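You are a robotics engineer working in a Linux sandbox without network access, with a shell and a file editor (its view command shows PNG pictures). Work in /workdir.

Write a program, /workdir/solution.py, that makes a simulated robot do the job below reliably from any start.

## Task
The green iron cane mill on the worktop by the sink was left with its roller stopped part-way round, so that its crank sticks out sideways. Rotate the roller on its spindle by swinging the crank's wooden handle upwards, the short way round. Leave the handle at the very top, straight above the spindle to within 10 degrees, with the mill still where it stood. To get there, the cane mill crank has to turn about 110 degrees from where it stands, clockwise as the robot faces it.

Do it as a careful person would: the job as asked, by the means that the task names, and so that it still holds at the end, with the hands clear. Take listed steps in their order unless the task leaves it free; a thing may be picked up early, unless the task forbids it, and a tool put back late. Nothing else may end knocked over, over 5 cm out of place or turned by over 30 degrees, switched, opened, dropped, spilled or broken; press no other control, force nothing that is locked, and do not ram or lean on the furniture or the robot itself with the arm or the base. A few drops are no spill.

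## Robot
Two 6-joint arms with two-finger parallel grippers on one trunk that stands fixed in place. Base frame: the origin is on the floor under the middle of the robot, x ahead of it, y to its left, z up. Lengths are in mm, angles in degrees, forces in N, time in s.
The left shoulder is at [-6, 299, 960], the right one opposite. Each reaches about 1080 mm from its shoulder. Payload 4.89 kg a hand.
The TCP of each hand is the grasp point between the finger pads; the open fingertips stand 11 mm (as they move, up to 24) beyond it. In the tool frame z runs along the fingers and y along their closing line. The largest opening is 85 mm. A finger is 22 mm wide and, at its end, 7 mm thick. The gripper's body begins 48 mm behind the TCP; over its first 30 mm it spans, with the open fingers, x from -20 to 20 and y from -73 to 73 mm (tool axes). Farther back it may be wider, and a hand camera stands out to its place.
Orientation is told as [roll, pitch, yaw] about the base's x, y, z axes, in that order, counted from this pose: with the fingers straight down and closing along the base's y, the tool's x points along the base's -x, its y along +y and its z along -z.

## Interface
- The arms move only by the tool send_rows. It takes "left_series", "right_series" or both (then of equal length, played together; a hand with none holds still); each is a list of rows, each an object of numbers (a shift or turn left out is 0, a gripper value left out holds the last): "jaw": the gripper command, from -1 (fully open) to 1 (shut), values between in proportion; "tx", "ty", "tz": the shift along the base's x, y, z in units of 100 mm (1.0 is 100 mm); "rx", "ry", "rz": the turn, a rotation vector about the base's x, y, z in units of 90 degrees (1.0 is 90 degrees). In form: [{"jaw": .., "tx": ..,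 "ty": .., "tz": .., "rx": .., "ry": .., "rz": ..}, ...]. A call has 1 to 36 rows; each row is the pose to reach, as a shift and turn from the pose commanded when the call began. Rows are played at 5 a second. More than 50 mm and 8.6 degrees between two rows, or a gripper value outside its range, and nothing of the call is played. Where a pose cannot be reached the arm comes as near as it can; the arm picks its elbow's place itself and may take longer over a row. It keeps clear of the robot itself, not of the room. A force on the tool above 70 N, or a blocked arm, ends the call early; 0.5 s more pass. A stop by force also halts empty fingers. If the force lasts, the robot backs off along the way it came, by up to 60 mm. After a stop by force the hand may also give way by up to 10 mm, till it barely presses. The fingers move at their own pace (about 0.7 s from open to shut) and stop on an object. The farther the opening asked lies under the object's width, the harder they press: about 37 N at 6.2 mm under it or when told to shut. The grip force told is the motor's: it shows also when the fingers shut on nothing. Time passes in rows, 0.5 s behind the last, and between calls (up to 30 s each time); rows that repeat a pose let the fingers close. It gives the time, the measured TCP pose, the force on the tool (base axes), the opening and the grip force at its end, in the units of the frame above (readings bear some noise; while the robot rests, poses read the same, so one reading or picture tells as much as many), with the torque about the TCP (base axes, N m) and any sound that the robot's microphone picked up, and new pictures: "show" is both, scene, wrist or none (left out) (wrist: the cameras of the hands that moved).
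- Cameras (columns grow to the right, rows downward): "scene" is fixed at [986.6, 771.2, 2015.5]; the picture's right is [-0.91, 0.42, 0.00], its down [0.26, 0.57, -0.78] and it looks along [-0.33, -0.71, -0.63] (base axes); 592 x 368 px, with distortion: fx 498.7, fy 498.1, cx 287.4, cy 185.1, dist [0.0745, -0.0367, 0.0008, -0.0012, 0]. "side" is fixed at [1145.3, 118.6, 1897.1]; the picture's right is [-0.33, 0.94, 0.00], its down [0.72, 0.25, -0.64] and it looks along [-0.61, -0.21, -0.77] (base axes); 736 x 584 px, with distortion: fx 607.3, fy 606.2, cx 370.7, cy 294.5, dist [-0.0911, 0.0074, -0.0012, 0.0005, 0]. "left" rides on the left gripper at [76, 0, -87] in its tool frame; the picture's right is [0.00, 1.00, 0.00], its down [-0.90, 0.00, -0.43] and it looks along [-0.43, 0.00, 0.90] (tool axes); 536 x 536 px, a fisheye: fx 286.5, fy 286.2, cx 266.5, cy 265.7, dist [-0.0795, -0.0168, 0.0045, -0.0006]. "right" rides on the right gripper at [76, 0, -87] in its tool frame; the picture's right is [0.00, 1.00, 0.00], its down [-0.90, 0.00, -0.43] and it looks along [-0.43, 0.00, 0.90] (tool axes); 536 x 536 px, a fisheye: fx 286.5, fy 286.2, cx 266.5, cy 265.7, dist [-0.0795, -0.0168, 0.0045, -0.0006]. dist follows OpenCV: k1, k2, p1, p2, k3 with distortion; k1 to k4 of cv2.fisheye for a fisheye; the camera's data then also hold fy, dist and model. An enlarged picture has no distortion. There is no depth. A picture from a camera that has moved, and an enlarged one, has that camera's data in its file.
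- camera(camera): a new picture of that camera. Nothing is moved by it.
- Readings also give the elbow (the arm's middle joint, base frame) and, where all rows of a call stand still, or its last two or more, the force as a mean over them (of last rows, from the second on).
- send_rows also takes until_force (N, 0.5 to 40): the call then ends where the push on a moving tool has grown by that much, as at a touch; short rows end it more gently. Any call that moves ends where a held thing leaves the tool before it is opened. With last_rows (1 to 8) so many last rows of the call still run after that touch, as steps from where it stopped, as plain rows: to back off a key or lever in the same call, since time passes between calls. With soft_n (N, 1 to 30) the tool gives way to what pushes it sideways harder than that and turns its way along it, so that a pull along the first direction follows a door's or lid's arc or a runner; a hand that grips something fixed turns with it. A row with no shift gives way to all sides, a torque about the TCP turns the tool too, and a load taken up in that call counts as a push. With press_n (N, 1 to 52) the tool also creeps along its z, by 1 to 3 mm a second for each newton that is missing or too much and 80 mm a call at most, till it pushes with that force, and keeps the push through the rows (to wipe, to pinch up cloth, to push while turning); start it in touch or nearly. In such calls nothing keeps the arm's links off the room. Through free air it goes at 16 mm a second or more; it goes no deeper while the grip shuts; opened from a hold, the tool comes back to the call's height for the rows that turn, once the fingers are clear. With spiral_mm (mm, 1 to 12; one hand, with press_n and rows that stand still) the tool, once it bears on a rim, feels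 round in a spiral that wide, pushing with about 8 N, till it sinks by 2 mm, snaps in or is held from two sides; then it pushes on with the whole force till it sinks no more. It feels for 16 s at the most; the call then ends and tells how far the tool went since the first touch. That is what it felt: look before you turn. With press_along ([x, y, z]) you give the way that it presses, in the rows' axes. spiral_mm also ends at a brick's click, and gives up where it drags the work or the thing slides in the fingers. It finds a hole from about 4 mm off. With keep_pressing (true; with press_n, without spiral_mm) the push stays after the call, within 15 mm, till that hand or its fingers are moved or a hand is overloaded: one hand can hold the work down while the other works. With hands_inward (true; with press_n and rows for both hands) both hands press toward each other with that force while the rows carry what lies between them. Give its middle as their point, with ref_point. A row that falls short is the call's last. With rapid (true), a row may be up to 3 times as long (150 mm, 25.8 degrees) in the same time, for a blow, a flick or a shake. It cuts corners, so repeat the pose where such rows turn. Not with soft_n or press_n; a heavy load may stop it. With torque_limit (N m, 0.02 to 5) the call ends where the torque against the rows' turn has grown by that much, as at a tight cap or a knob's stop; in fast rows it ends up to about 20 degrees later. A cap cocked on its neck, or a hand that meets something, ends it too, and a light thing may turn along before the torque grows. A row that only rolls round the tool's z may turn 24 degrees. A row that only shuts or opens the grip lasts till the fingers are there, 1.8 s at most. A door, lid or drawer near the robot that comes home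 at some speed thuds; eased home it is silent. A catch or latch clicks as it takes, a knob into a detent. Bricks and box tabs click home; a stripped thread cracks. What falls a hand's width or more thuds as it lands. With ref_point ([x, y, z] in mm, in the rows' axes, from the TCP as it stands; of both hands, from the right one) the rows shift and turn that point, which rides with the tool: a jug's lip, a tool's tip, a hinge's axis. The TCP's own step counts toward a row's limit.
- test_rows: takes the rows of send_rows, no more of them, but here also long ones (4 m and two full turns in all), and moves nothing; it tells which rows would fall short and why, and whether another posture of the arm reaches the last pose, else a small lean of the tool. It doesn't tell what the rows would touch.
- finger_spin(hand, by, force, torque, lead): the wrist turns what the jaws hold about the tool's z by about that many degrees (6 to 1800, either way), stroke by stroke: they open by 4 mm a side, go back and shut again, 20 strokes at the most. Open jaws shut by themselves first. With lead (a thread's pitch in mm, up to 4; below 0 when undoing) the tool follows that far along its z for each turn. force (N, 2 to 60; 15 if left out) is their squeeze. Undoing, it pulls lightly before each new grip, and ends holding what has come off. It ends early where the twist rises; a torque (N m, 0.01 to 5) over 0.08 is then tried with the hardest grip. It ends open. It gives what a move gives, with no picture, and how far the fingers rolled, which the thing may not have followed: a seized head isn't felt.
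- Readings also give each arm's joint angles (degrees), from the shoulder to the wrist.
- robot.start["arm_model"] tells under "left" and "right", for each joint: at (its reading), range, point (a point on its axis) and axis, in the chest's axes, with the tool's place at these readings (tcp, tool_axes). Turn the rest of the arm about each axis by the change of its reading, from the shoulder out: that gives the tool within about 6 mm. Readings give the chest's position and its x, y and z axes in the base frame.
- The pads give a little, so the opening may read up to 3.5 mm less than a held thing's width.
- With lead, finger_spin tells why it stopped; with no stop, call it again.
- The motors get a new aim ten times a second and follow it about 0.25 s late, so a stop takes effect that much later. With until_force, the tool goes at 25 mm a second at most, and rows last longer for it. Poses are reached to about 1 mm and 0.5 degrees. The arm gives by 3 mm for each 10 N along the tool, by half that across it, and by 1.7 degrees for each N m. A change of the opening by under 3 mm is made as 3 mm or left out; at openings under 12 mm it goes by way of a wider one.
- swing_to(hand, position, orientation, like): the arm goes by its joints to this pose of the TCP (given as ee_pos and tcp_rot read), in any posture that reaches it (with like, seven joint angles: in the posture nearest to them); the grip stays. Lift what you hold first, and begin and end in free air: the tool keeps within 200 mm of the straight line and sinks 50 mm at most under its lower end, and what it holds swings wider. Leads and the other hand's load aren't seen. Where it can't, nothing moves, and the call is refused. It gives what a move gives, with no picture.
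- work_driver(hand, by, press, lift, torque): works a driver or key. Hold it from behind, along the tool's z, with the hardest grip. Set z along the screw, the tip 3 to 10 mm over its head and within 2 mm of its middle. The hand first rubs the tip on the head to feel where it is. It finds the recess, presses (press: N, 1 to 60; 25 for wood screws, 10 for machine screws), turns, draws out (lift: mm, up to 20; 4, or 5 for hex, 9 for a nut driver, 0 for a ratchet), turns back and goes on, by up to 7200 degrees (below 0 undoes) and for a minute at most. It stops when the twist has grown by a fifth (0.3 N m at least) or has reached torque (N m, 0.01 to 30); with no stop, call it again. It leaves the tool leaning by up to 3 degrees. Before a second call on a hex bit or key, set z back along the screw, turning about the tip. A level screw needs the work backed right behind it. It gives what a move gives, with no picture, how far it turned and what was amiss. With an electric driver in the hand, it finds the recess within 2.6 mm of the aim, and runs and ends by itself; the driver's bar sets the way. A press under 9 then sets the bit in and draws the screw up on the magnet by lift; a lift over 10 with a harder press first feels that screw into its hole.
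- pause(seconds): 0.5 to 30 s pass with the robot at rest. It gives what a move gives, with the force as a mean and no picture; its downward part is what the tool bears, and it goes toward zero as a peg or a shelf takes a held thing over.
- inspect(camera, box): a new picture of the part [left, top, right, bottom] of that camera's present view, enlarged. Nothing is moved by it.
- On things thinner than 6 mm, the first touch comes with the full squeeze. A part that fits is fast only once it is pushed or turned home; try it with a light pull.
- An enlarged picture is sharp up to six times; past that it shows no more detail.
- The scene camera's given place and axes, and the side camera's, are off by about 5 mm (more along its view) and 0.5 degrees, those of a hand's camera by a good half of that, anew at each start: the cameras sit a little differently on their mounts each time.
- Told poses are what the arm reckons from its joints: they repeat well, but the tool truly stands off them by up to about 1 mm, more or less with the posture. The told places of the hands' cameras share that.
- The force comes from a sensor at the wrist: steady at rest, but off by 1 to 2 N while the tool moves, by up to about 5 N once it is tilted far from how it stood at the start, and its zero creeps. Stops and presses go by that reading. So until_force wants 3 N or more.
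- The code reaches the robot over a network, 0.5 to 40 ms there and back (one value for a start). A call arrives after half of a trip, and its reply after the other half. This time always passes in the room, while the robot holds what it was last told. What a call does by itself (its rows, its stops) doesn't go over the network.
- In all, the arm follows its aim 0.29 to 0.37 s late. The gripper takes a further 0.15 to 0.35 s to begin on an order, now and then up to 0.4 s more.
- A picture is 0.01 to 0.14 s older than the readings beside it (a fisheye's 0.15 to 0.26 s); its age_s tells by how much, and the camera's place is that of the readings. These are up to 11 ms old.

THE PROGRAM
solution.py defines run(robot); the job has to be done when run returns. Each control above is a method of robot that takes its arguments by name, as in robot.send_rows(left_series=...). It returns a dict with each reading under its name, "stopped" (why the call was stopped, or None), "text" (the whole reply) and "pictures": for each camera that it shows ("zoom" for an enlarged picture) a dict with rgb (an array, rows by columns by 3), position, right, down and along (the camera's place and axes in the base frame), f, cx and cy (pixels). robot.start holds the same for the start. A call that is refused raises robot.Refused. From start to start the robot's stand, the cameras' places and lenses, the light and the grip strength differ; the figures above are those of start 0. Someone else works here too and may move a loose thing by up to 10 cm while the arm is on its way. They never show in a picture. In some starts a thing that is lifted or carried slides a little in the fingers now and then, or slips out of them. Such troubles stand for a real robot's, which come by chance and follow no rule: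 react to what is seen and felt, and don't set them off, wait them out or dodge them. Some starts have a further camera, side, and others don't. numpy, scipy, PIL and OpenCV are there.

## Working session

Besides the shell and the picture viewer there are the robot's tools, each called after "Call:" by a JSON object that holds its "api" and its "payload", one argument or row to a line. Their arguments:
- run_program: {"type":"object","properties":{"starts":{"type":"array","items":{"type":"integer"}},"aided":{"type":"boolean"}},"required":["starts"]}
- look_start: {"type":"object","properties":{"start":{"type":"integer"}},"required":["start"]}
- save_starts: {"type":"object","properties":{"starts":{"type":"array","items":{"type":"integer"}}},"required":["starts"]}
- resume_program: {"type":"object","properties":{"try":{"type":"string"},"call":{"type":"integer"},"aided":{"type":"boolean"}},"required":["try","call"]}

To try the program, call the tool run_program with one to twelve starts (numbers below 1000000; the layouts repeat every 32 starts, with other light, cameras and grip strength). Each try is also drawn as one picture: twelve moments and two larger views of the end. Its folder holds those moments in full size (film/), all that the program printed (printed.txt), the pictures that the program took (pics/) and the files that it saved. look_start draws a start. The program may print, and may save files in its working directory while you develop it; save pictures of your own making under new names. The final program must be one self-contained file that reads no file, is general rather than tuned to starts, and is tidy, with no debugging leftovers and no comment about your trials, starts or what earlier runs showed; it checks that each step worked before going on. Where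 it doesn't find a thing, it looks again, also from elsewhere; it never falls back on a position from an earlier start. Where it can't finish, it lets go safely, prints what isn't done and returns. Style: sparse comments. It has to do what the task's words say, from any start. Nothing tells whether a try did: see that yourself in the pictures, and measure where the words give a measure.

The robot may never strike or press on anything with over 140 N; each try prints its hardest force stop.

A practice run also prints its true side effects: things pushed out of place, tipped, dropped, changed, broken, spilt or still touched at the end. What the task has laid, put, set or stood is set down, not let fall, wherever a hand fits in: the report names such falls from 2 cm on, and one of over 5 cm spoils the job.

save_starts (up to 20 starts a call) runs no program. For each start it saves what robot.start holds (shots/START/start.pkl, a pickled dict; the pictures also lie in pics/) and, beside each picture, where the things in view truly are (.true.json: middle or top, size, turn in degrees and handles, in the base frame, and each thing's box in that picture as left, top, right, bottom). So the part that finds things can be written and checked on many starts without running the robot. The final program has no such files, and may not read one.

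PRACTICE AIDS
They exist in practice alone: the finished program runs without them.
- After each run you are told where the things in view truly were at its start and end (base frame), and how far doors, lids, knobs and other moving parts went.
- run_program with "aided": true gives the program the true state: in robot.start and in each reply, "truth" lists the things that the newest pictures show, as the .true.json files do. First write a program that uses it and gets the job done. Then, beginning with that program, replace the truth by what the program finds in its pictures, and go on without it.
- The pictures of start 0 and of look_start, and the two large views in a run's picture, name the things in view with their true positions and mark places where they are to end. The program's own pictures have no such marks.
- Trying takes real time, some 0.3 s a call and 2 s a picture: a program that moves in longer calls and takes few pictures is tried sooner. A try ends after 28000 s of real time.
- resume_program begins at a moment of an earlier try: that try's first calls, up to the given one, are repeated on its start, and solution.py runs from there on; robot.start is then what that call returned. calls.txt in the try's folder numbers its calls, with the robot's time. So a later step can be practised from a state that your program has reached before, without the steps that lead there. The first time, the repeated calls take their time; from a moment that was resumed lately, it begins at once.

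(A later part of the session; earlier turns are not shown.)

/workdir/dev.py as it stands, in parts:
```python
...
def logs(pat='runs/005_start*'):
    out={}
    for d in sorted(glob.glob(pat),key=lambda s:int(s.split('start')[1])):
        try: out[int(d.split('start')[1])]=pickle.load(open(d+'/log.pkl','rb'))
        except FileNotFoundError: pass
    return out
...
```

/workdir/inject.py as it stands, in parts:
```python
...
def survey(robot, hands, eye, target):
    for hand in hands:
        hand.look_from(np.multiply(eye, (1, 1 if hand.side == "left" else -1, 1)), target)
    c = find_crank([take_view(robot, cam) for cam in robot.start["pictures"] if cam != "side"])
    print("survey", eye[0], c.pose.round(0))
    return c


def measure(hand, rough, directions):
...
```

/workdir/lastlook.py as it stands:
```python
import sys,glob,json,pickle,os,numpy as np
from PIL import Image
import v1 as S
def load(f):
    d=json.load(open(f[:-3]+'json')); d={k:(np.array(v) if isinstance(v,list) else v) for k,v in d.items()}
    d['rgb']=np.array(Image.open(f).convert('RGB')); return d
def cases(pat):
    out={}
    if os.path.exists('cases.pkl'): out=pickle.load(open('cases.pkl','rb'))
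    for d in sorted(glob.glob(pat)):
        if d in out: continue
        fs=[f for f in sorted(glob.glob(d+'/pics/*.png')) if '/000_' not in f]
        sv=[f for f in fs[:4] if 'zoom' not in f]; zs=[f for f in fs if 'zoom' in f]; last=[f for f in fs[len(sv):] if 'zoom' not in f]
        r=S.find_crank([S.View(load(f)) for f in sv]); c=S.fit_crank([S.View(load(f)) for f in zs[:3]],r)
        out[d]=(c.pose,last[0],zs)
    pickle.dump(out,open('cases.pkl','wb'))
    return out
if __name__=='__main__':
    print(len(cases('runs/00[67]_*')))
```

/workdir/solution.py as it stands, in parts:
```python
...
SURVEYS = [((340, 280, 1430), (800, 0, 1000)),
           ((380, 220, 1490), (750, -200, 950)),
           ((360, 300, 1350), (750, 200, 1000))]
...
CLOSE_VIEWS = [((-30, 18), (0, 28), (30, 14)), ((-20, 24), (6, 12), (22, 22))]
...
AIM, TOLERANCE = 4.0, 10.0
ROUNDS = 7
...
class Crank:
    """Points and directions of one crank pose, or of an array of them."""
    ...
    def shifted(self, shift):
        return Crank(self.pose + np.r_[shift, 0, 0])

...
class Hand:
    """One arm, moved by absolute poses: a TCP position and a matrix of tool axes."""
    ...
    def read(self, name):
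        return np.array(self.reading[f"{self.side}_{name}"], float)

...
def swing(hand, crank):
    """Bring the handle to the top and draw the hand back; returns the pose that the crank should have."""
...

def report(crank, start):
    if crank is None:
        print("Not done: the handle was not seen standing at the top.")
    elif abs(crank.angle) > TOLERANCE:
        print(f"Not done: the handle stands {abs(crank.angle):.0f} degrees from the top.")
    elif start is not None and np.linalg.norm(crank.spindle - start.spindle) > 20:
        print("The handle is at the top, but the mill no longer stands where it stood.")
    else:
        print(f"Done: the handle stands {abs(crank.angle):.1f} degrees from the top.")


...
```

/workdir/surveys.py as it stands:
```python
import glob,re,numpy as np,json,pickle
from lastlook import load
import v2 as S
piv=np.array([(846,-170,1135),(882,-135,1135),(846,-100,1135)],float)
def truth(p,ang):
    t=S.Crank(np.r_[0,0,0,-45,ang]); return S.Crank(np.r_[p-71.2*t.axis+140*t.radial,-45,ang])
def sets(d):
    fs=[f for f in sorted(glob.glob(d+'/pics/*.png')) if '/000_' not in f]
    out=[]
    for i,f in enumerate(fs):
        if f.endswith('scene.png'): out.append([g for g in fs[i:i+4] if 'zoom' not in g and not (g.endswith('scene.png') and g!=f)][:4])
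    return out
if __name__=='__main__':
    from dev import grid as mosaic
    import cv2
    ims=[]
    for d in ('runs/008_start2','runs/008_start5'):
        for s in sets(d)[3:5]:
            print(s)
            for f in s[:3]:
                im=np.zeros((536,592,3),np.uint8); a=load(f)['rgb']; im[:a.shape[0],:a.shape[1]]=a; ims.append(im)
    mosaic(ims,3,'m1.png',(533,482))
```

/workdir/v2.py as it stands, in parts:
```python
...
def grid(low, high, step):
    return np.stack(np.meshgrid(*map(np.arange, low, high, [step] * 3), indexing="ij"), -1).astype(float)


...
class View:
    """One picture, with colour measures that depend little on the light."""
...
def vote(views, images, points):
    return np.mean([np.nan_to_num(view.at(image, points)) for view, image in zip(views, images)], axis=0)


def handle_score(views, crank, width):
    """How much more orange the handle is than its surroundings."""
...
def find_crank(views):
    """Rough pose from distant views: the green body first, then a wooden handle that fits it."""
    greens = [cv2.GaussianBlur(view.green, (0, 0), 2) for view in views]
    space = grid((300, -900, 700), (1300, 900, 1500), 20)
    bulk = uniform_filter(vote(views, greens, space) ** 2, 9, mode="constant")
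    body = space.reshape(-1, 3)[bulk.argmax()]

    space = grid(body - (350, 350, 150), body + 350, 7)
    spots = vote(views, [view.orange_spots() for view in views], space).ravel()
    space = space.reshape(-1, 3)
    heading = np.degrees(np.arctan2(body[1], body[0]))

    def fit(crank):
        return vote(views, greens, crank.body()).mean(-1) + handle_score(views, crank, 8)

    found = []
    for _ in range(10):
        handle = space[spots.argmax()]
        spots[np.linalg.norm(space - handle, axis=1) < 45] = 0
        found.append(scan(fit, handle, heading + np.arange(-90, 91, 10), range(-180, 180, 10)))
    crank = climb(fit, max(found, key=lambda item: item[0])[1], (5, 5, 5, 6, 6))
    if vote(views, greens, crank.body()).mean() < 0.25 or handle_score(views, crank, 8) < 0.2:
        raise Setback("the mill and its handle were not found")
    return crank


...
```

View /workdir/m1.png

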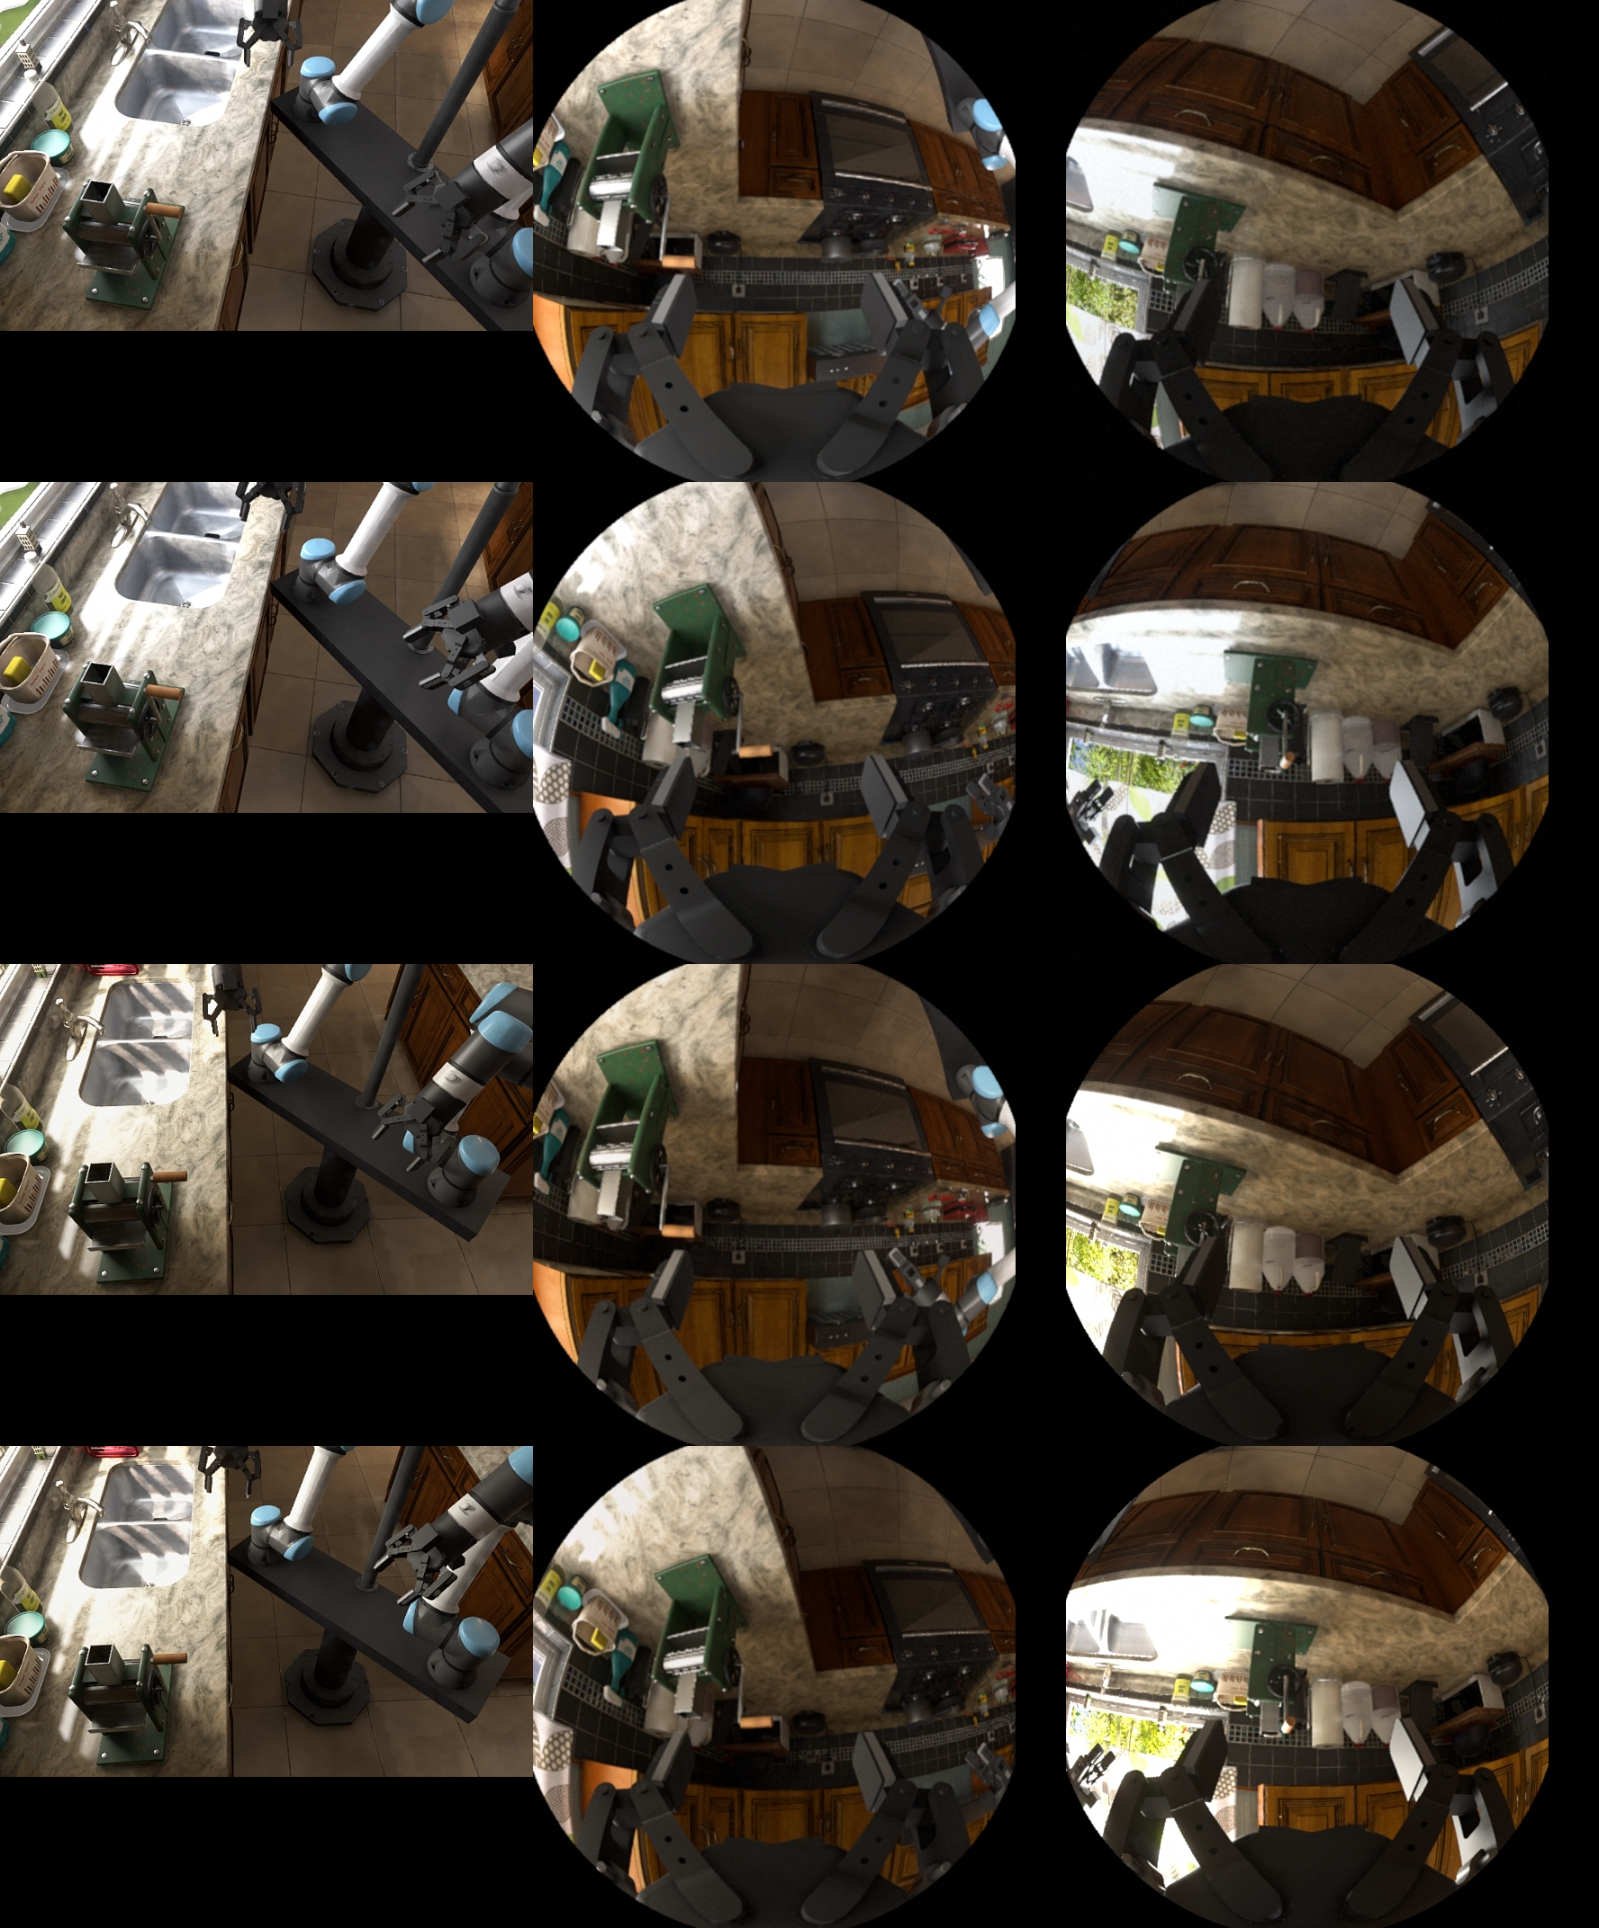

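```bash
cd /workdir && cat > t8.py <<'E'
from surveys import *
import sys, importlib, cv2
S=importlib.import_module(sys.argv[1])
from scipy.ndimage import uniform_filter
np.set_printoptions(suppress=True,linewidth=200,precision=0)
P={0:0,1:1,2:2,3:0,5:2,7:1}
mid={0:-83,1:-83,2:-83,3:-70,5:-98,7:-82}
for k in P:
    for i,s in enumerate(sets(f'runs/008_start{k}')):
        T=truth(piv[P[k]],-110 if i<2 else mid[k] if i==2 else 0)
        views=[S.View(load(f)) for f in s]
        greens = [cv2.GaussianBlur(view.green, (0, 0), 2) for view in views]
        space = S.grid((300, -900, 700), (1300, 900, 1500), 20)
        body = space.reshape(-1, 3)[uniform_filter(S.vote(views, greens, space) ** 2, 9, mode="constant").argmax()]
        sc=lambda c:'g%.2f h%.2f'%(S.vote(views,greens,c.body()).mean(),S.handle_score(views,c,8))
        try: c=S.find_crank(views); r=f'{(c.pose-T.pose)} {sc(c)}'
        except S.Setback: r='rejected'
        print(k,i,views[2].eye[0].round(),'body',body,'truth',sc(T),'found',r,flush=True)
E
python t8.py v2
```

```text
0 0 340.0 body [ 920. -280.  900.] truth g0.72 h0.43 found [14. -3. -6.  1.  5.] g0.76 h0.71
0 1 380.0 body [ 920. -280.  880.] truth g0.73 h0.43 found [ 14.  -4. -10.   0.   4.] g0.77 h0.72
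0 2 360.0 body [ 900. -260.  940.] truth g0.72 h0.41 found [14. -2. -2. -0.  6.] g0.75 h0.74
0 3 340.0 body [ 920. -280.  900.] truth g0.73 h0.34 found [130.  27. -34. -14. -35.] g0.68 h0.39
0 4 380.0 body [ 920. -280.  880.] truth g0.74 h0.28 found [127.   9. -54. -15. -31.] g0.70 h0.33
0 5 360.0 body [ 920. -260.  920.] truth g0.73 h0.36 found [ 8. -3. -8.  1. -2.] g0.75 h0.61
1 0 359.0 body [ 940. -220.  940.] truth g0.69 h0.66 found [-5. -1. -0. -1.  3.] g0.71 h0.70
1 1 339.0 body [ 940. -220.  920.] truth g0.70 h0.60 found [-5.  0. -1. -1.  3.] g0.73 h0.65
1 2 380.0 body [ 940. -220.  900.] truth g0.71 h0.55 found [-4.  1. -1. 10. 16.] g0.74 h0.54
1 3 359.0 body [ 940. -220.  940.] truth g0.67 h0.24 found [ -1.   1.  19.   8. -10.] g0.63 h0.51
2 0 360.0 body [ 920. -180.  920.] truth g0.71 h0.62 found [ 2.  2. -5.  1.  4.] g0.75 h0.66
2 1 340.0 body [ 940. -180.  880.] truth g0.72 h0.58 found [ 1.  3. -7.  1.  5.] g0.76 h0.65
2 2 380.0 body [ 940. -200.  860.] truth g0.73 h0.48 found [  1.   3. -10.  -0.   3.] g0.76 h0.60
2 3 359.0 body [ 920. -180.  920.] truth g0.68 h0.32 found [  -7. -160. -250.   -0.   98.] g0.59 h0.37
2 4 340.0 body [ 920. -180.  900.] truth g0.68 h0.72 found [ 265. -434. -245.   90.   58.] g0.40 h0.40
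2 5 381.0 body [ 940. -200.  860.] truth g0.69 h0.59 found [ 264. -440. -253.  105.   61.] g0.43 h0.43
3 0 359.0 body [ 900. -260.  940.] truth g0.76 h0.63 found [-5. -1. -0. -0.  6.] g0.79 h0.71
3 1 339.0 body [ 900. -260.  920.] truth g0.78 h0.60 found [-4. -3. -0. -0.  5.] g0.80 h0.69
3 2 379.0 body [ 940. -280.  860.] truth g0.79 h0.49 found [-4. -3. -2. -1.  4.] g0.83 h0.56
3 3 360.0 body [ 900. -240.  940.] truth g0.74 h0.23 found [ -8.  -2. -11.  -0.   3.] g0.78 h0.59
5 0 359.0 body [ 940. -180.  900.] truth g0.53 h0.53 found [-2.  4.  5.  5.  8.] g0.56 h0.62
5 1 340.0 body [ 940. -180.  880.] truth g0.52 h0.52 found [-1.  3.  4.  5. 10.] g0.55 h0.58
5 2 380.0 body [ 940. -200.  860.] truth g0.52 h0.53 found [-1.  4.  5.  6. 15.] g0.57 h0.58
5 3 360.0 body [ 940. -180.  900.] truth g0.54 h0.35 found [  52. -237. -159.   43.   51.] g0.52 h0.32
5 4 340.0 body [ 940. -180.  880.] truth g0.53 h0.48 found [ -47. -106. -188.   -2.   92.] g0.57 h0.40
5 5 379.0 body [ 940. -200.  860.] truth g0.52 h0.39 found [ -45.  -97. -172.   -6.   77.] g0.58 h0.33
7 0 380.0 body [ 960. -240.  880.] truth g0.73 h0.55 found [-9.  2. -1.  0.  2.] g0.77 h0.67
7 1 359.0 body [ 940. -220.  920.] truth g0.71 h0.64 found [-6.  5. -1. -0.  3.] g0.75 h0.73
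7 2 340.0 body [ 940. -220.  920.] truth g0.72 h0.61 found [-8.  5. -2. -0.  1.] g0.77 h0.73
7 3 380.0 body [ 940. -240.  880.] truth g0.74 h0.63 found [  72. -233. -282.   12.   65.] g0.68 h0.31
7 4 360.0 body [ 940. -220.  920.] truth g0.72 h0.21 found [-12.   2. -10.  -1.   4.] g0.76 h0.44
```

```bash
cd /workdir && sed -e 's/space = grid(body - (350, 350, 150), body + 350, 7)/space = grid(body - (350, 350, 100), body + (350, 350, 500), 7)/' -e 's/< 0.25 or handle_score(views, crank, 8) < 0.2:/< 0.3 or handle_score(views, crank, 8) < 0.4:/' v2.py > v3.py && diff v2.py v3.py; python t8.py v3 | cut -c1-140
```

```text
249c249
<     space = grid(body - (350, 350, 150), body + 350, 7)
---
>     space = grid(body - (350, 350, 100), body + (350, 350, 500), 7)
263c263
<     if vote(views, greens, crank.body()).mean() < 0.25 or handle_score(views, crank, 8) < 0.2:
---
>     if vote(views, greens, crank.body()).mean() < 0.3 or handle_score(views, crank, 8) < 0.4:
0 0 340.0 body [ 920. -280.  900.] truth g0.72 h0.43 found [14. -3. -6.  1.  5.] g0.76 h0.71
0 1 380.0 body [ 920. -280.  880.] truth g0.73 h0.43 found [ 14.  -4. -10.   1.   5.] g0.77 h0.72
0 2 360.0 body [ 900. -260.  940.] truth g0.72 h0.41 found [14. -2. -2. -0.  6.] g0.75 h0.74
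0 3 340.0 body [ 920. -280.  900.] truth g0.73 h0.34 found [16.  2. -4.  3. -5.] g0.73 h0.81
0 4 380.0 body [ 920. -280.  880.] truth g0.74 h0.28 found [15.  2. -7.  3. -5.] g0.75 h0.74
0 5 360.0 body [ 920. -260.  920.] truth g0.73 h0.36 found [ 8. -3. -8.  1. -1.] g0.75 h0.61
1 0 359.0 body [ 940. -220.  940.] truth g0.69 h0.66 found [-5. -1. -0. -1.  3.] g0.71 h0.70
1 1 339.0 body [ 940. -220.  920.] truth g0.70 h0.60 found [-5.  0. -1. -1.  3.] g0.73 h0.65
1 2 380.0 body [ 940. -220.  900.] truth g0.71 h0.55 found [-5.  2. -0. -1.  3.] g0.73 h0.59
1 3 359.0 body [ 940. -220.  940.] truth g0.67 h0.24 found rejected
2 0 360.0 body [ 920. -180.  920.] truth g0.71 h0.62 found [ 2.  2. -5.  1.  4.] g0.75 h0.66
2 1 340.0 body [ 940. -180.  880.] truth g0.72 h0.58 found [ 1.  3. -7.  1.  5.] g0.76 h0.65
2 2 380.0 body [ 940. -200.  860.] truth g0.73 h0.48 found [  1.   3. -10.   0.   3.] g0.76 h0.60
2 3 359.0 body [ 920. -180.  920.] truth g0.68 h0.32 found rejected
2 4 340.0 body [ 920. -180.  900.] truth g0.68 h0.72 found [ 0.  4. -5.  3. -8.] g0.71 h0.78
2 5 381.0 body [ 940. -200.  860.] truth g0.69 h0.59 found [ 7. -1. -6.  2. -1.] g0.69 h0.68
3 0 359.0 body [ 900. -260.  940.] truth g0.76 h0.63 found [-5. -1. -0. -0.  6.] g0.79 h0.71
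3 1 339.0 body [ 900. -260.  920.] truth g0.78 h0.60 found [-4. -3. -0. -0.  5.] g0.80 h0.69
3 2 379.0 body [ 940. -280.  860.] truth g0.79 h0.49 found [-4. -3. -2. -1.  4.] g0.83 h0.56
3 3 360.0 body [ 900. -240.  940.] truth g0.74 h0.23 found [ -25. -129. -189.   -6.   76.] g0.65 h0.41
5 0 359.0 body [ 940. -180.  900.] truth g0.53 h0.53 found [-2.  4.  5.  5.  8.] g0.56 h0.62
5 1 340.0 body [ 940. -180.  880.] truth g0.52 h0.52 found [-1.  3.  4.  5. 10.] g0.55 h0.58
5 2 380.0 body [ 940. -200.  860.] truth g0.52 h0.53 found [-1.  4.  5.  6. 15.] g0.57 h0.58
5 3 360.0 body [ 940. -180.  900.] truth g0.54 h0.35 found [  2.  16.  22.   9. -15.] g0.49 h0.53
5 4 340.0 body [ 940. -180.  880.] truth g0.53 h0.48 found [ 3.  7.  5.  3. -4.] g0.53 h0.75
5 5 379.0 body [ 940. -200.  860.] truth g0.52 h0.39 found [ 4.  6.  3. -0.  1.] g0.53 h0.59
7 0 380.0 body [ 960. -240.  880.] truth g0.73 h0.55 found [-9.  2. -1.  0.  2.] g0.77 h0.67
7 1 359.0 body [ 940. -220.  920.] truth g0.71 h0.64 found [-6.  5. -1. -0.  3.] g0.75 h0.73
7 2 340.0 body [ 940. -220.  920.] truth g0.72 h0.61 found [-8.  5. -2. -0.  1.] g0.77 h0.73
7 3 380.0 body [ 940. -240.  880.] truth g0.74 h0.63 found [-7.  6. -3.  2. -3.] g0.77 h0.75
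7 4 360.0 body [ 940. -220.  920.] truth g0.72 h0.21 found [ -3.  30.  14.   3. -12.] g0.69 h0.54
```

```bash
cd /workdir && cat > t9.py <<'E'
from surveys import *
from dev import logs
import v3 as S, cv2, time
np.set_printoptions(suppress=True,linewidth=200,precision=0)
def go(name,pics):
    views=[S.View(p) for p in pics]; greens = [cv2.GaussianBlur(view.green, (0, 0), 2) for view in views]
    t=time.time()
    try: c=S.find_crank(views)
    except S.Setback: return 'rejected'
    T=min((truth(p,-110) for p in piv),key=lambda T:np.linalg.norm(T.handle-c.handle))
    return '%2.0fmm %3.0f %3.0f g%.2f h%.2f %.1fs'%(np.linalg.norm(c.handle-T.handle),*(c.pose-T.pose)[3:],S.vote(views,greens,c.body()).mean(),S.handle_score(views,c,8),time.time()-t)
for k,l in logs().items():
    p=[l['survey'][c] for c in ('left','right','scene','side')]; print(k,go(k,p),'|',go(k,p[:3]),flush=True)
for d in sorted(glob.glob('runs/00[67]_*')):
    p=[load(f) for f in sets(d)[0]]; print(d[9:],go(d,p),'|',go(d,p[:3]),flush=True)
E
python t9.py
```

```text
0  7mm  -0   4 g0.75 h0.50 0.7s | 17mm   0   5 g0.77 h0.72 0.6s
1  2mm   0   5 g0.76 h0.72 0.7s |  5mm  -1   2 g0.75 h0.67 0.6s
2  8mm  -2   1 g0.70 h0.60 0.8s |  9mm   1   4 g0.78 h0.62 0.6s
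3  2mm   1   7 g0.79 h0.59 0.8s |  5mm  -0   5 g0.82 h0.67 0.6s
5  4mm   3   9 g0.61 h0.61 0.7s |  5mm   5  10 g0.60 h0.57 0.6s
7  5mm   1   4 g0.68 h0.69 0.7s |  7mm  -0   2 g0.78 h0.66 0.6s
9  2mm   1   7 g0.60 h0.62 0.7s |  9mm   2   6 g0.65 h0.67 0.6s
13  8mm   2   6 g0.62 h0.61 0.7s |  9mm   2   7 g0.69 h0.60 0.6s
18  2mm   3   8 g0.77 h0.61 0.7s |  5mm   4   6 g0.79 h0.65 0.6s
22  7mm   1   6 g0.76 h0.70 0.7s |  8mm   2   6 g0.80 h0.67 0.6s
24  5mm   2   5 g0.71 h0.69 0.8s |  8mm   2   4 g0.69 h0.64 0.6s
38  4mm   7  14 g0.65 h0.63 0.8s |  4mm   7  11 g0.68 h0.63 0.6s
start100  6mm   3   8 g0.62 h0.71 0.7s |  6mm   7  12 g0.59 h0.63 0.6s
start101  2mm  -2   1 g0.69 h0.65 0.7s |  3mm   2   5 g0.73 h0.66 0.6s
start102  4mm  -1   4 g0.77 h0.67 0.7s |  3mm  -1   4 g0.79 h0.70 0.6s
start11012  7mm  -1   2 g0.67 h0.69 0.7s |  6mm   9  13 g0.77 h0.60 0.6s
start1103  7mm   3   8 g0.71 h0.62 0.8s |  6mm   8  12 g0.80 h0.63 0.6s
start12113  3mm   1   6 g0.72 h0.78 0.7s |  3mm   0   5 g0.70 h0.72 0.6s
start13214  5mm   2   6 g0.74 h0.71 0.8s |  8mm   2   5 g0.72 h0.64 0.6s
start2204  2mm   1   7 g0.66 h0.70 0.7s |  3mm  -1   5 g0.74 h0.69 0.6s
start3305  5mm  -0   5 g0.69 h0.74 0.7s |  4mm   7  11 g0.74 h0.66 0.6s
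start4406  4mm   2   8 g0.80 h0.71 0.7s |  5mm   2   7 g0.79 h0.63 0.6s
start5507  4mm  -0   3 g0.63 h0.63 0.7s | 12mm   7   9 g0.65 h0.66 0.6s
start6608  1mm   2   9 g0.65 h0.74 0.8s |  3mm   5   9 g0.70 h0.65 0.6s
start7709  4mm   1   6 g0.68 h0.70 0.8s |  4mm   2   6 g0.72 h0.66 0.6s
start8810  2mm   1   4 g0.76 h0.74 0.7s |  2mm   0   4 g0.82 h0.72 0.6s
start9911  3mm   3   8 g0.78 h0.67 0.7s |  9mm   7  11 g0.80 h0.66 0.6s
```

```bash
cd /workdir && python - <<'E'
s=open('v3.py').read()
old=s[s.index('def report'):]
new='''def report(crank, before):
    if crank is None:
        print("Not done: the handle was not seen standing at the top.")
    elif abs(crank.angle) > TOLERANCE:
        print(f"Not done: the handle stands {abs(crank.angle):.0f} degrees from the top.")
    elif before is not None and np.linalg.norm(crank.spindle - before.spindle) > 20:
        print("Not done: the handle is at the top, but the mill no longer stands where it stood.")
    else:
        print(f"Done: the handle stands {abs(crank.angle):.1f} degrees from the top.")


def run(robot):
    hands = [Hand(robot, "right"), Hand(robot, "left")]
    expected = before = None
    setbacks = 0
    for rounds_left in reversed(range(ROUNDS)):
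        crank = None
        try:
            if expected is None:
                eye, target = SURVEYS[setbacks % len(SURVEYS)]
                expected = survey(robot, hands, eye, target if before is None else before.spindle)
            # The arm that stands most nearly in line with the spindle works with a free wrist.
            hand = min(hands, key=lambda h: abs((h.shoulder - expected.spindle) @ expected.left))
            crank = measure(hand, expected, CLOSE_VIEWS[setbacks % len(CLOSE_VIEWS)])
            if abs(crank.angle) <= AIM or not rounds_left:
                break
            before = crank
            expected = swing(hand, crank)
        except (Setback, robot.Refused) as reason:
            print(f"Setback: {reason}.")
            expected = None
            setbacks += 1
    report(crank, before)
'''
open('v4.py','w').write(s.replace(old,new))
E
sed -i 's/^ST = {}/ST = {}\nnp.set_printoptions(suppress=True)/' inject.py; cat v4.py inject.py > solution.py
```

```text
(no output)
```

Call:
{"api": "run_program", "payload": {
  "starts": [0,1,2,3,5,7,9,13],
  "aided": true
}}

```text
start 0: the program ran to its end; ended at 135 s after 77 calls; force stops 0; side effects: none; picture: runs/009_start0/film.png
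truly, at the start (base frame, mm): cane mill crank middle [891.0, -195.0, 1130.0], turned to 69.9 degrees (shut 0.0, open 360.0)
truly, at the end (base frame, mm): cane mill crank middle [881.0, -205.0, 1150.0], turned to 179.0 degrees (shut 0.0, open 360.0); back roller of the cane mill middle [864.0, -267.0, 1135.0], turned to 179.0 degrees (shut 0.0, open 360.0)
truly, parts that move: cane mill crank turns from 0 (shut) to 360 (open) degrees: 69.9 at the start, 69.6 to 179 on the way, 179 at the end; back roller of the cane mill turns from 0 (shut) to 360 (open) degrees: 69.9 at the start, 69.6 to 179 on the way, 179 at the end; cutlery cupboard left drawer slides from 0 (shut) to 420 (open) mm: 0 at the start, 0 to 0 on the way, 0 at the end; cutlery cupboard right drawer slides from 0 (shut) to 420 (open) mm: 0 at the start, 0 to 0 on the way, 0 at the end
survey 340 [ 903.  -29. 1081.  -44. -105.]
measure left -30 [ 892.  -25. 1088.  -45. -110.]
inject shift [-71.   2.]
Setback: the crank is no longer where it was measured.
survey 380 [ 902.  -30. 1078.  -44. -105.]
measure left -20 [ 892.  -25. 1088.  -45. -110.]
Setback: injected mid swing.
survey 360 [ 909.  -23. 1148.  -45.  -78.]
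measure left -30 [ 897.  -19. 1153.  -45.  -83.]
measure left -30 [ 800. -116. 1276.  -45.   -1.]
Setback: injected at the end.
survey 340 [ 811. -118. 1271.  -42.   -5.]
measure left -20 [ 800. -116. 1276.  -45.   -1.]
Done: the handle stands 0.9 degrees from the top.

start 1: the program ran to its end; ended at 134 s after 77 calls; force stops 0; side effects: none; picture: runs/009_start1/film.png
truly, at the start (base frame, mm): cane mill crank middle [926.0, -160.0, 1130.0], turned to 69.9 degrees (shut 0.0, open 360.0)
truly, at the end (base frame, mm): cane mill crank middle [916.0, -170.0, 1150.0], turned to 181.1 degrees (shut 0.0, open 360.0); back roller of the cane mill middle [900.0, -232.0, 1135.0], turned to 181.1 degrees (shut 0.0, open 360.0)
truly, parts that move: cane mill crank turns from 0 (shut) to 360 (open) degrees: 69.9 at the start, 69.8 to 181.1 on the way, 181.1 at the end; back roller of the cane mill turns from 0 (shut) to 360 (open) degrees: 69.9 at the start, 69.8 to 181.1 on the way, 181.1 at the end; cutlery cupboard left drawer slides from 0 (shut) to 420 (open) mm: 0 at the start, 0 to 0 on the way, 0 at the end; cutlery cupboard right drawer slides from 0 (shut) to 420 (open) mm: 0 at the start, 0 to 0 on the way, 0 at the end
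survey 360 [ 920.    8. 1087.  -46. -107.]
measure left -20 [ 921.   10. 1083.  -46. -111.]
inject shift [-60.  18.]
Setback: the crank is no longer where it was measured.
survey 340 [ 922.    6. 1086.  -35.  -96.]
measure left -30 [ 923.    8. 1083.  -45. -110.]
Setback: injected mid swing.
survey 380 [ 925.   14. 1152.  -46.  -80.]
measure left -20 [ 927.   14. 1148.  -45.  -83.]
measure left -20 [ 827.  -86. 1272.  -45.    1.]
Setback: injected at the end.
survey 360 [ 826.  -87. 1266.  -39.   -8.]
measure left -30 [ 827.  -86. 1272.  -45.    1.]
Done: the handle stands 1.3 degrees from the top.

start 2: the program ran to its end; ended at 137 s after 77 calls; force stops 0; side effects: none; picture: runs/009_start2/film.png
truly, at the start (base frame, mm): cane mill crank middle [891.0, -124.0, 1130.0], turned to 69.9 degrees (shut 0.0, open 360.0)
truly, at the end (base frame, mm): cane mill crank middle [881.0, -134.0, 1150.0], turned to 180.2 degrees (shut 0.0, open 360.0); back roller of the cane mill middle [864.0, -197.0, 1135.0], turned to 180.2 degrees (shut 0.0, open 360.0)
truly, parts that move: cane mill crank turns from 0 (shut) to 360 (open) degrees: 69.9 at the start, 69.3 to 180.2 on the way, 180.2 at the end; back roller of the cane mill turns from 0 (shut) to 360 (open) degrees: 69.9 at the start, 69.3 to 180.2 on the way, 180.2 at the end; cutlery cupboard left drawer slides from 0 (shut) to 420 (open) mm: 0 at the start, 0 to 0 on the way, 0 at the end; cutlery cupboard right drawer slides from 0 (shut) to 420 (open) mm: 0 at the start, 0 to 0 on the way, 0 at the end
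survey 360 [ 890.   45. 1082.  -44. -106.]
measure left -30 [ 889.   44. 1085.  -45. -111.]
inject shift [-47.  10.]
Setback: the crank is no longer where it was measured.
survey 340 [ 890.   45. 1079.  -44. -105.]
measure left -20 [ 889.   43. 1084.  -46. -111.]
Setback: injected mid swing.
survey 380 [ 895.   52. 1145.  -46.  -80.]
measure left -30 [ 894.   50. 1150.  -45.  -84.]
measure left -30 [ 795.  -49. 1274.  -45.   -0.]
Setback: injected at the end.
survey 360 [ 795.  -47. 1264.  -42.   -4.]
measure left -20 [ 794.  -49. 1274.  -45.    0.]
Done: the handle stands 0.1 degrees from the top.

start 3: the program ran to its end; ended at 138 s after 78 calls; force stops 0; side effects: none; picture: runs/009_start3/film.png
truly, at the start (base frame, mm): cane mill crank middle [891.0, -195.0, 1130.0], turned to 69.9 degrees (shut 0.0, open 360.0)
truly, at the end (base frame, mm): cane mill crank middle [881.0, -205.0, 1150.0], turned to 180.0 degrees (shut 0.0, open 360.0); back roller of the cane mill middle [864.0, -267.0, 1135.0], turned to 180.0 degrees (shut 0.0, open 360.0)
truly, parts that move: cane mill crank turns from 0 (shut) to 360 (open) degrees: 69.9 at the start, 68.8 to 180 on the way, 180 at the end; back roller of the cane mill turns from 0 (shut) to 360 (open) degrees: 69.9 at the start, 68.8 to 180 on the way, 180 at the end; cutlery cupboard right drawer slides from 0 (shut) to 420 (open) mm: 0 at the start, 0 to 0 on the way, 0 at the end; cutlery cupboard left drawer slides from 0 (shut) to 420 (open) mm: 0 at the start, 0 to 0 on the way, 0 at the end
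survey 360 [ 884.  -28. 1087.  -45. -104.]
measure left -20 [ 890.  -27. 1081.  -45. -111.]
inject shift [  7. -81.]
Setback: the crank is no longer where it was measured.
survey 340 [ 885.  -30. 1085.  -46. -106.]
measure left -30 [ 889.  -26. 1082.  -45. -111.]
Setback: injected mid swing.
survey 380 [ 886.  -29. 1182.  -46.  -66.]
measure left -20 [ 889.  -26. 1178.  -46.  -70.]
measure left -20 [ 796. -119. 1270.  -45.   -0.]
Setback: injected at the end.
survey 360 [ 791. -119. 1270.  -44.   -0.]
measure left -30 [ 797. -119. 1270.  -46.   -0.]
Done: the handle stands 0.3 degrees from the top.

start 5: the program ran to its end; ended at 135 s after 78 calls; force stops 0; side effects: none; picture: runs/009_start5/film.png
truly, at the start (base frame, mm): cane mill crank middle [891.0, -124.0, 1130.0], turned to 69.9 degrees (shut 0.0, open 360.0)
truly, at the end (base frame, mm): cane mill crank middle [881.0, -134.0, 1150.0], turned to 179.3 degrees (shut 0.0, open 360.0); back roller of the cane mill middle [864.0, -197.0, 1135.0], turned to 179.3 degrees (shut 0.0, open 360.0)
truly, parts that move: cane mill crank turns from 0 (shut) to 360 (open) degrees: 69.9 at the start, 69.3 to 179.3 on the way, 179.3 at the end; back roller of the cane mill turns from 0 (shut) to 360 (open) degrees: 69.9 at the start, 69.3 to 179.3 on the way, 179.3 at the end; cutlery cupboard left drawer slides from 0 (shut) to 420 (open) mm: 0 at the start, 0 to 0 on the way, 0 at the end; cutlery cupboard right drawer slides from 0 (shut) to 420 (open) mm: 0 at the start, 0 to 0 on the way, 0 at the end
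survey 360 [ 887.   48. 1092.  -40. -102.]
measure left -20 [ 889.   45. 1085.  -45. -110.]
inject shift [37.  0.]
Setback: the crank is no longer where it was measured.
survey 340 [ 887.   46. 1092.  -39.  -99.]
measure left -30 [ 889.   45. 1085.  -45. -110.]
Setback: injected mid swing.
survey 380 [ 892.   52. 1121.  -39.  -83.]
measure left -20 [ 895.   50. 1114.  -45.  -98.]
measure left -20 [ 797.  -46. 1273.  -45.   -1.]
Setback: injected at the end.
survey 360 [ 798.  -45. 1271.  -38.  -11.]
measure left -30 [ 798.  -46. 1273.  -45.   -1.]
Done: the handle stands 0.8 degrees from the top.

start 7: the program ran to its end; ended at 136 s after 77 calls; force stops 0; side effects: none; picture: runs/009_start7/film.png
truly, at the start (base frame, mm): cane mill crank middle [926.0, -160.0, 1130.0], turned to 69.9 degrees (shut 0.0, open 360.0)
truly, at the end (base frame, mm): cane mill crank middle [916.0, -169.0, 1150.0], turned to 180.4 degrees (shut 0.0, open 360.0); back roller of the cane mill middle [900.0, -232.0, 1135.0], turned to 180.4 degrees (shut 0.0, open 360.0)
truly, parts that move: cane mill crank turns from 0 (shut) to 360 (open) degrees: 69.9 at the start, 69.9 to 180.4 on the way, 180.4 at the end; back roller of the cane mill turns from 0 (shut) to 360 (open) degrees: 69.9 at the start, 69.9 to 180.4 on the way, 180.4 at the end; cutlery cupboard right drawer slides from 0 (shut) to 420 (open) mm: 0 at the start, 0 to 0 on the way, 0 at the end; cutlery cupboard left drawer slides from 0 (shut) to 420 (open) mm: 0 at the start, 0 to 0 on the way, 0 at the end
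survey 380 [ 916.   11. 1086.  -45. -108.]
measure left -30 [ 923.    5. 1090.  -45. -110.]
inject shift [  6. -51.]
Setback: the crank is no longer where it was measured.
survey 360 [ 918.   11. 1087.  -45. -107.]
measure left -20 [ 924.    5. 1089.  -44. -110.]
Setback: injected mid swing.
survey 340 [ 922.   17. 1153.  -45.  -81.]
measure left -30 [ 927.   11. 1157.  -44.  -82.]
measure left -30 [ 830.  -86. 1277.  -45.    0.]
Setback: injected at the end.
survey 380 [ 826.  -78. 1273.  -44.   -2.]
measure left -20 [ 830.  -86. 1277.  -45.    0.]
Done: the handle stands 0.1 degrees from the top.

start 9: the program ran to its end; ended at 137 s after 77 calls; force stops 0; side effects: none; picture: runs/009_start9/film.png
truly, at the start (base frame, mm): cane mill crank middle [891.0, -195.0, 1130.0], turned to 69.9 degrees (shut 0.0, open 360.0)
truly, at the end (base frame, mm): cane mill crank middle [881.0, -204.0, 1150.0], turned to 178.9 degrees (shut 0.0, open 360.0); back roller of the cane mill middle [864.0, -267.0, 1135.0], turned to 178.9 degrees (shut 0.0, open 360.0)
truly, parts that move: cane mill crank turns from 0 (shut) to 360 (open) degrees: 69.9 at the start, 69.8 to 178.9 on the way, 178.9 at the end; back roller of the cane mill turns from 0 (shut) to 360 (open) degrees: 69.9 at the start, 69.8 to 178.9 on the way, 178.9 at the end; cutlery cupboard right drawer slides from 0 (shut) to 420 (open) mm: 0 at the start, 0 to 0 on the way, 0 at the end; cutlery cupboard left drawer slides from 0 (shut) to 420 (open) mm: 0 at the start, 0 to 0 on the way, 0 at the end
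survey 360 [ 895.  -25. 1081.  -43. -105.]
measure left -20 [ 890.  -24. 1088.  -46. -110.]
inject shift [ 74. -56.]
Setback: the crank is no longer where it was measured.
survey 340 [ 896.  -24. 1083.  -43. -104.]
measure left -30 [ 890.  -24. 1088.  -45. -110.]
Setback: injected mid swing.
survey 380 [ 900.  -19. 1148.  -44.  -76.]
measure left -20 [ 894.  -19. 1154.  -45.  -82.]
measure left -20 [ 799. -115. 1276.  -45.   -1.]
Setback: injected at the end.
survey 360 [ 801. -116. 1266.  -41.   -6.]
measure left -30 [ 798. -115. 1276.  -45.   -1.]
Done: the handle stands 0.9 degrees from the top.

start 13: the program ran to its end; ended at 134 s after 77 calls; force stops 0; side effects: none; picture: runs/009_start13/film.png
truly, at the start (base frame, mm): cane mill crank middle [926.0, -160.0, 1130.0], turned to 69.9 degrees (shut 0.0, open 360.0)
truly, at the end (base frame, mm): cane mill crank middle [916.0, -169.0, 1150.0], turned to 180.0 degrees (shut 0.0, open 360.0); back roller of the cane mill middle [899.0, -232.0, 1135.0], turned to 180.0 degrees (shut 0.0, open 360.0)
truly, parts that move: cane mill crank turns from 0 (shut) to 360 (open) degrees: 69.9 at the start, 69.9 to 180 on the way, 180 at the end; back roller of the cane mill turns from 0 (shut) to 360 (open) degrees: 69.9 at the start, 69.9 to 180 on the way, 180 at the end; cutlery cupboard left drawer slides from 0 (shut) to 420 (open) mm: 0 at the start, 0 to 0 on the way, 0 at the end; cutlery cupboard right drawer slides from 0 (shut) to 420 (open) mm: 0 at the start, 0 to 0 on the way, 0 at the end
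survey 380 [ 932.   13. 1081.  -44. -103.]
measure left -20 [ 925.    8. 1085.  -45. -110.]
inject shift [-54.  30.]
Setback: the crank is no longer where it was measured.
survey 360 [ 930.   13. 1083.  -44. -104.]
measure left -30 [ 925.    9. 1085.  -45. -110.]
Setback: injected mid swing.
survey 340 [ 918.    2. 1211.  -45.  -53.]
measure left -20 [ 913.   -3. 1213.  -45.  -55.]
measure left -20 [ 832.  -84. 1273.  -45.    0.]
Setback: injected at the end.
survey 380 [ 839.  -79. 1264.  -45.   -1.]
measure left -30 [ 832.  -85. 1273.  -45.    0.]
Done: the handle stands 0.0 degrees from the top.
```

```bash
cd /workdir && cat > inject2.py <<'E'


_refit, _run, _play = refit_crank, run, Hand.play
ST = {}
np.set_printoptions(suppress=True)


def refit_crank(view, crank):
    c = _refit(view, crank)
    ST["n"] += 1
    k = ST["order"][ST["n"] - 1] if ST["n"] <= 3 else None
    sign = ST["rng"].choice([-1, 1])
    print("inject", k, sign, "angle", c.angle.round(0), "peak so far", round(ST["peak"]))
    ST["peak"] = 0
    if k == 0:
        return c.shifted(sign * 45 * np.cross(c.axis, c.radial))
    if k == 1:
        return c.shifted(35 * c.radial)
    if k == 2:
        return Crank(c.pose + [0, 0, 0, sign * 4, sign * 14])
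    return c


def play(self, poses, jaw, **o):
    before = self.read("wrist_force")
    r = _play(self, poses, jaw, **o)
    if o:
        ST["peak"] = max(ST["peak"], np.linalg.norm(self.read("wrist_force")))
    if self.reading["stopped"]:
        print("stopped:", str(self.reading["stopped"])[:70], self.read("wrist_force").round(0))
    return r


Hand.play = play


def run(robot):
    rng = np.random.default_rng(int(abs(robot.start["left_ee_pos"][0]) * 10))
    ST.update(n=0, rng=rng, order=[*rng.permutation(2), 2], peak=0)
    _run(robot)
    print("peak", round(ST["peak"]))
E
cat v4.py inject2.py > solution.py
```

```text
(no output)
```

Call:
{"api": "run_program", "payload": {
  "starts": [0,1,2,3],
  "aided": true
}}

```text
start 0: the program ran to its end; ended at 172 s after 92 calls; force stops 0; side effects: none; picture: runs/010_start0/film.png
truly, at the start (base frame, mm): cane mill crank middle [891.0, -195.0, 1130.0], turned to 69.9 degrees (shut 0.0, open 360.0)
truly, at the end (base frame, mm): cane mill crank middle [881.0, -205.0, 1150.0], turned to 179.1 degrees (shut 0.0, open 360.0); back roller of the cane mill middle [864.0, -267.0, 1135.0], turned to 179.1 degrees (shut 0.0, open 360.0)
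truly, parts that move: cane mill crank turns from 0 (shut) to 360 (open) degrees: 69.9 at the start, 50.9 to 179.1 on the way, 179.1 at the end; back roller of the cane mill turns from 0 (shut) to 360 (open) degrees: 69.9 at the start, 50.9 to 179.1 on the way, 179.1 at the end; cutlery cupboard left drawer slides from 0 (shut) to 420 (open) mm: 0 at the start, 0 to 0 on the way, 0 at the end; cutlery cupboard right drawer slides from 0 (shut) to 420 (open) mm: 0 at the start, 0 to 0 on the way, 0 at the end
inject 0 -1 angle -110.0 peak so far 2
Setback: the crank did not follow the swing.
inject 1 -1 angle -117.0 peak so far 19
Setback: the handle is not between the fingers.
inject 2 1 angle -116.0 peak so far 2
Setback: the crank did not follow the swing.
inject None 1 angle -105.0 peak so far 12
Done: the handle stands 0.8 degrees from the top.
peak 6

start 1: the program ran to its end; ended at 164 s after 89 calls; force stops 0; side effects: none; picture: runs/010_start1/film.png
truly, at the start (base frame, mm): cane mill crank middle [926.0, -160.0, 1130.0], turned to 69.9 degrees (shut 0.0, open 360.0)
truly, at the end (base frame, mm): cane mill crank middle [916.0, -169.0, 1150.0], turned to 180.9 degrees (shut 0.0, open 360.0); back roller of the cane mill middle [900.0, -232.0, 1135.0], turned to 180.9 degrees (shut 0.0, open 360.0)
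truly, parts that move: cane mill crank turns from 0 (shut) to 360 (open) degrees: 69.9 at the start, 69.9 to 180.9 on the way, 180.9 at the end; back roller of the cane mill turns from 0 (shut) to 360 (open) degrees: 69.9 at the start, 69.9 to 180.9 on the way, 180.9 at the end; cutlery cupboard left drawer slides from 0 (shut) to 420 (open) mm: 0 at the start, 0 to 0 on the way, 0 at the end
inject 1 1 angle -110.0 peak so far 2
Setback: the handle is not between the fingers.
inject 0 1 angle -111.0 peak so far 2
Setback: the crank did not follow the swing.
inject 2 -1 angle -79.0 peak so far 21
Setback: the crank did not follow the swing.
inject None -1 angle -66.0 peak so far 23
Done: the handle stands 1.1 degrees from the top.
peak 6

start 2: the program ran to its end; ended at 163 s after 89 calls; force stops 0; side effects: none; picture: runs/010_start2/film.png
truly, at the start (base frame, mm): cane mill crank middle [891.0, -124.0, 1130.0], turned to 69.9 degrees (shut 0.0, open 360.0)
truly, at the end (base frame, mm): cane mill crank middle [881.0, -134.0, 1150.0], turned to 180.1 degrees (shut 0.0, open 360.0); back roller of the cane mill middle [864.0, -197.0, 1135.0], turned to 180.1 degrees (shut 0.0, open 360.0)
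truly, parts that move: cane mill crank turns from 0 (shut) to 360 (open) degrees: 69.9 at the start, 69.9 to 180.1 on the way, 180.1 at the end; back roller of the cane mill turns from 0 (shut) to 360 (open) degrees: 69.9 at the start, 69.9 to 180.1 on the way, 180.1 at the end; cutlery cupboard left drawer slides from 0 (shut) to 420 (open) mm: 0 at the start, 0 to 0 on the way, 0 at the end
inject 0 1 angle -111.0 peak so far 2
Setback: the crank did not follow the swing.
inject 1 -1 angle -80.0 peak so far 19
Setback: the handle is not between the fingers.
inject 2 -1 angle -80.0 peak so far 2
Setback: the crank did not follow the swing.
inject None -1 angle -68.0 peak so far 16
Done: the handle stands 0.0 degrees from the top.
peak 5

start 3: the program ran to its end; ended at 163 s after 89 calls; force stops 0; side effects: none; picture: runs/010_start3/film.png
truly, at the start (base frame, mm): cane mill crank middle [891.0, -195.0, 1130.0], turned to 69.9 degrees (shut 0.0, open 360.0)
truly, at the end (base frame, mm): cane mill crank middle [881.0, -205.0, 1150.0], turned to 180.2 degrees (shut 0.0, open 360.0); back roller of the cane mill middle [864.0, -267.0, 1135.0], turned to 180.2 degrees (shut 0.0, open 360.0)
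truly, parts that move: cane mill crank turns from 0 (shut) to 360 (open) degrees: 69.9 at the start, 69.9 to 180.2 on the way, 180.2 at the end; back roller of the cane mill turns from 0 (shut) to 360 (open) degrees: 69.9 at the start, 69.9 to 180.2 on the way, 180.2 at the end; cutlery cupboard left drawer slides from 0 (shut) to 420 (open) mm: 0 at the start, 0 to 0 on the way, 0 at the end
inject 1 1 angle -110.0 peak so far 5
Setback: the handle is not between the fingers.
inject 0 1 angle -110.0 peak so far 5
stopped: stopped in row 8 (left hand): the force on the tool changed by as much [-2.  4. -2.]
Setback: the crank did not follow the swing.
inject 2 1 angle -81.0 peak so far 5
Setback: the crank did not follow the swing.
inject None -1 angle -69.0 peak so far 21
Done: the handle stands 0.2 degrees from the top.
peak 7
```

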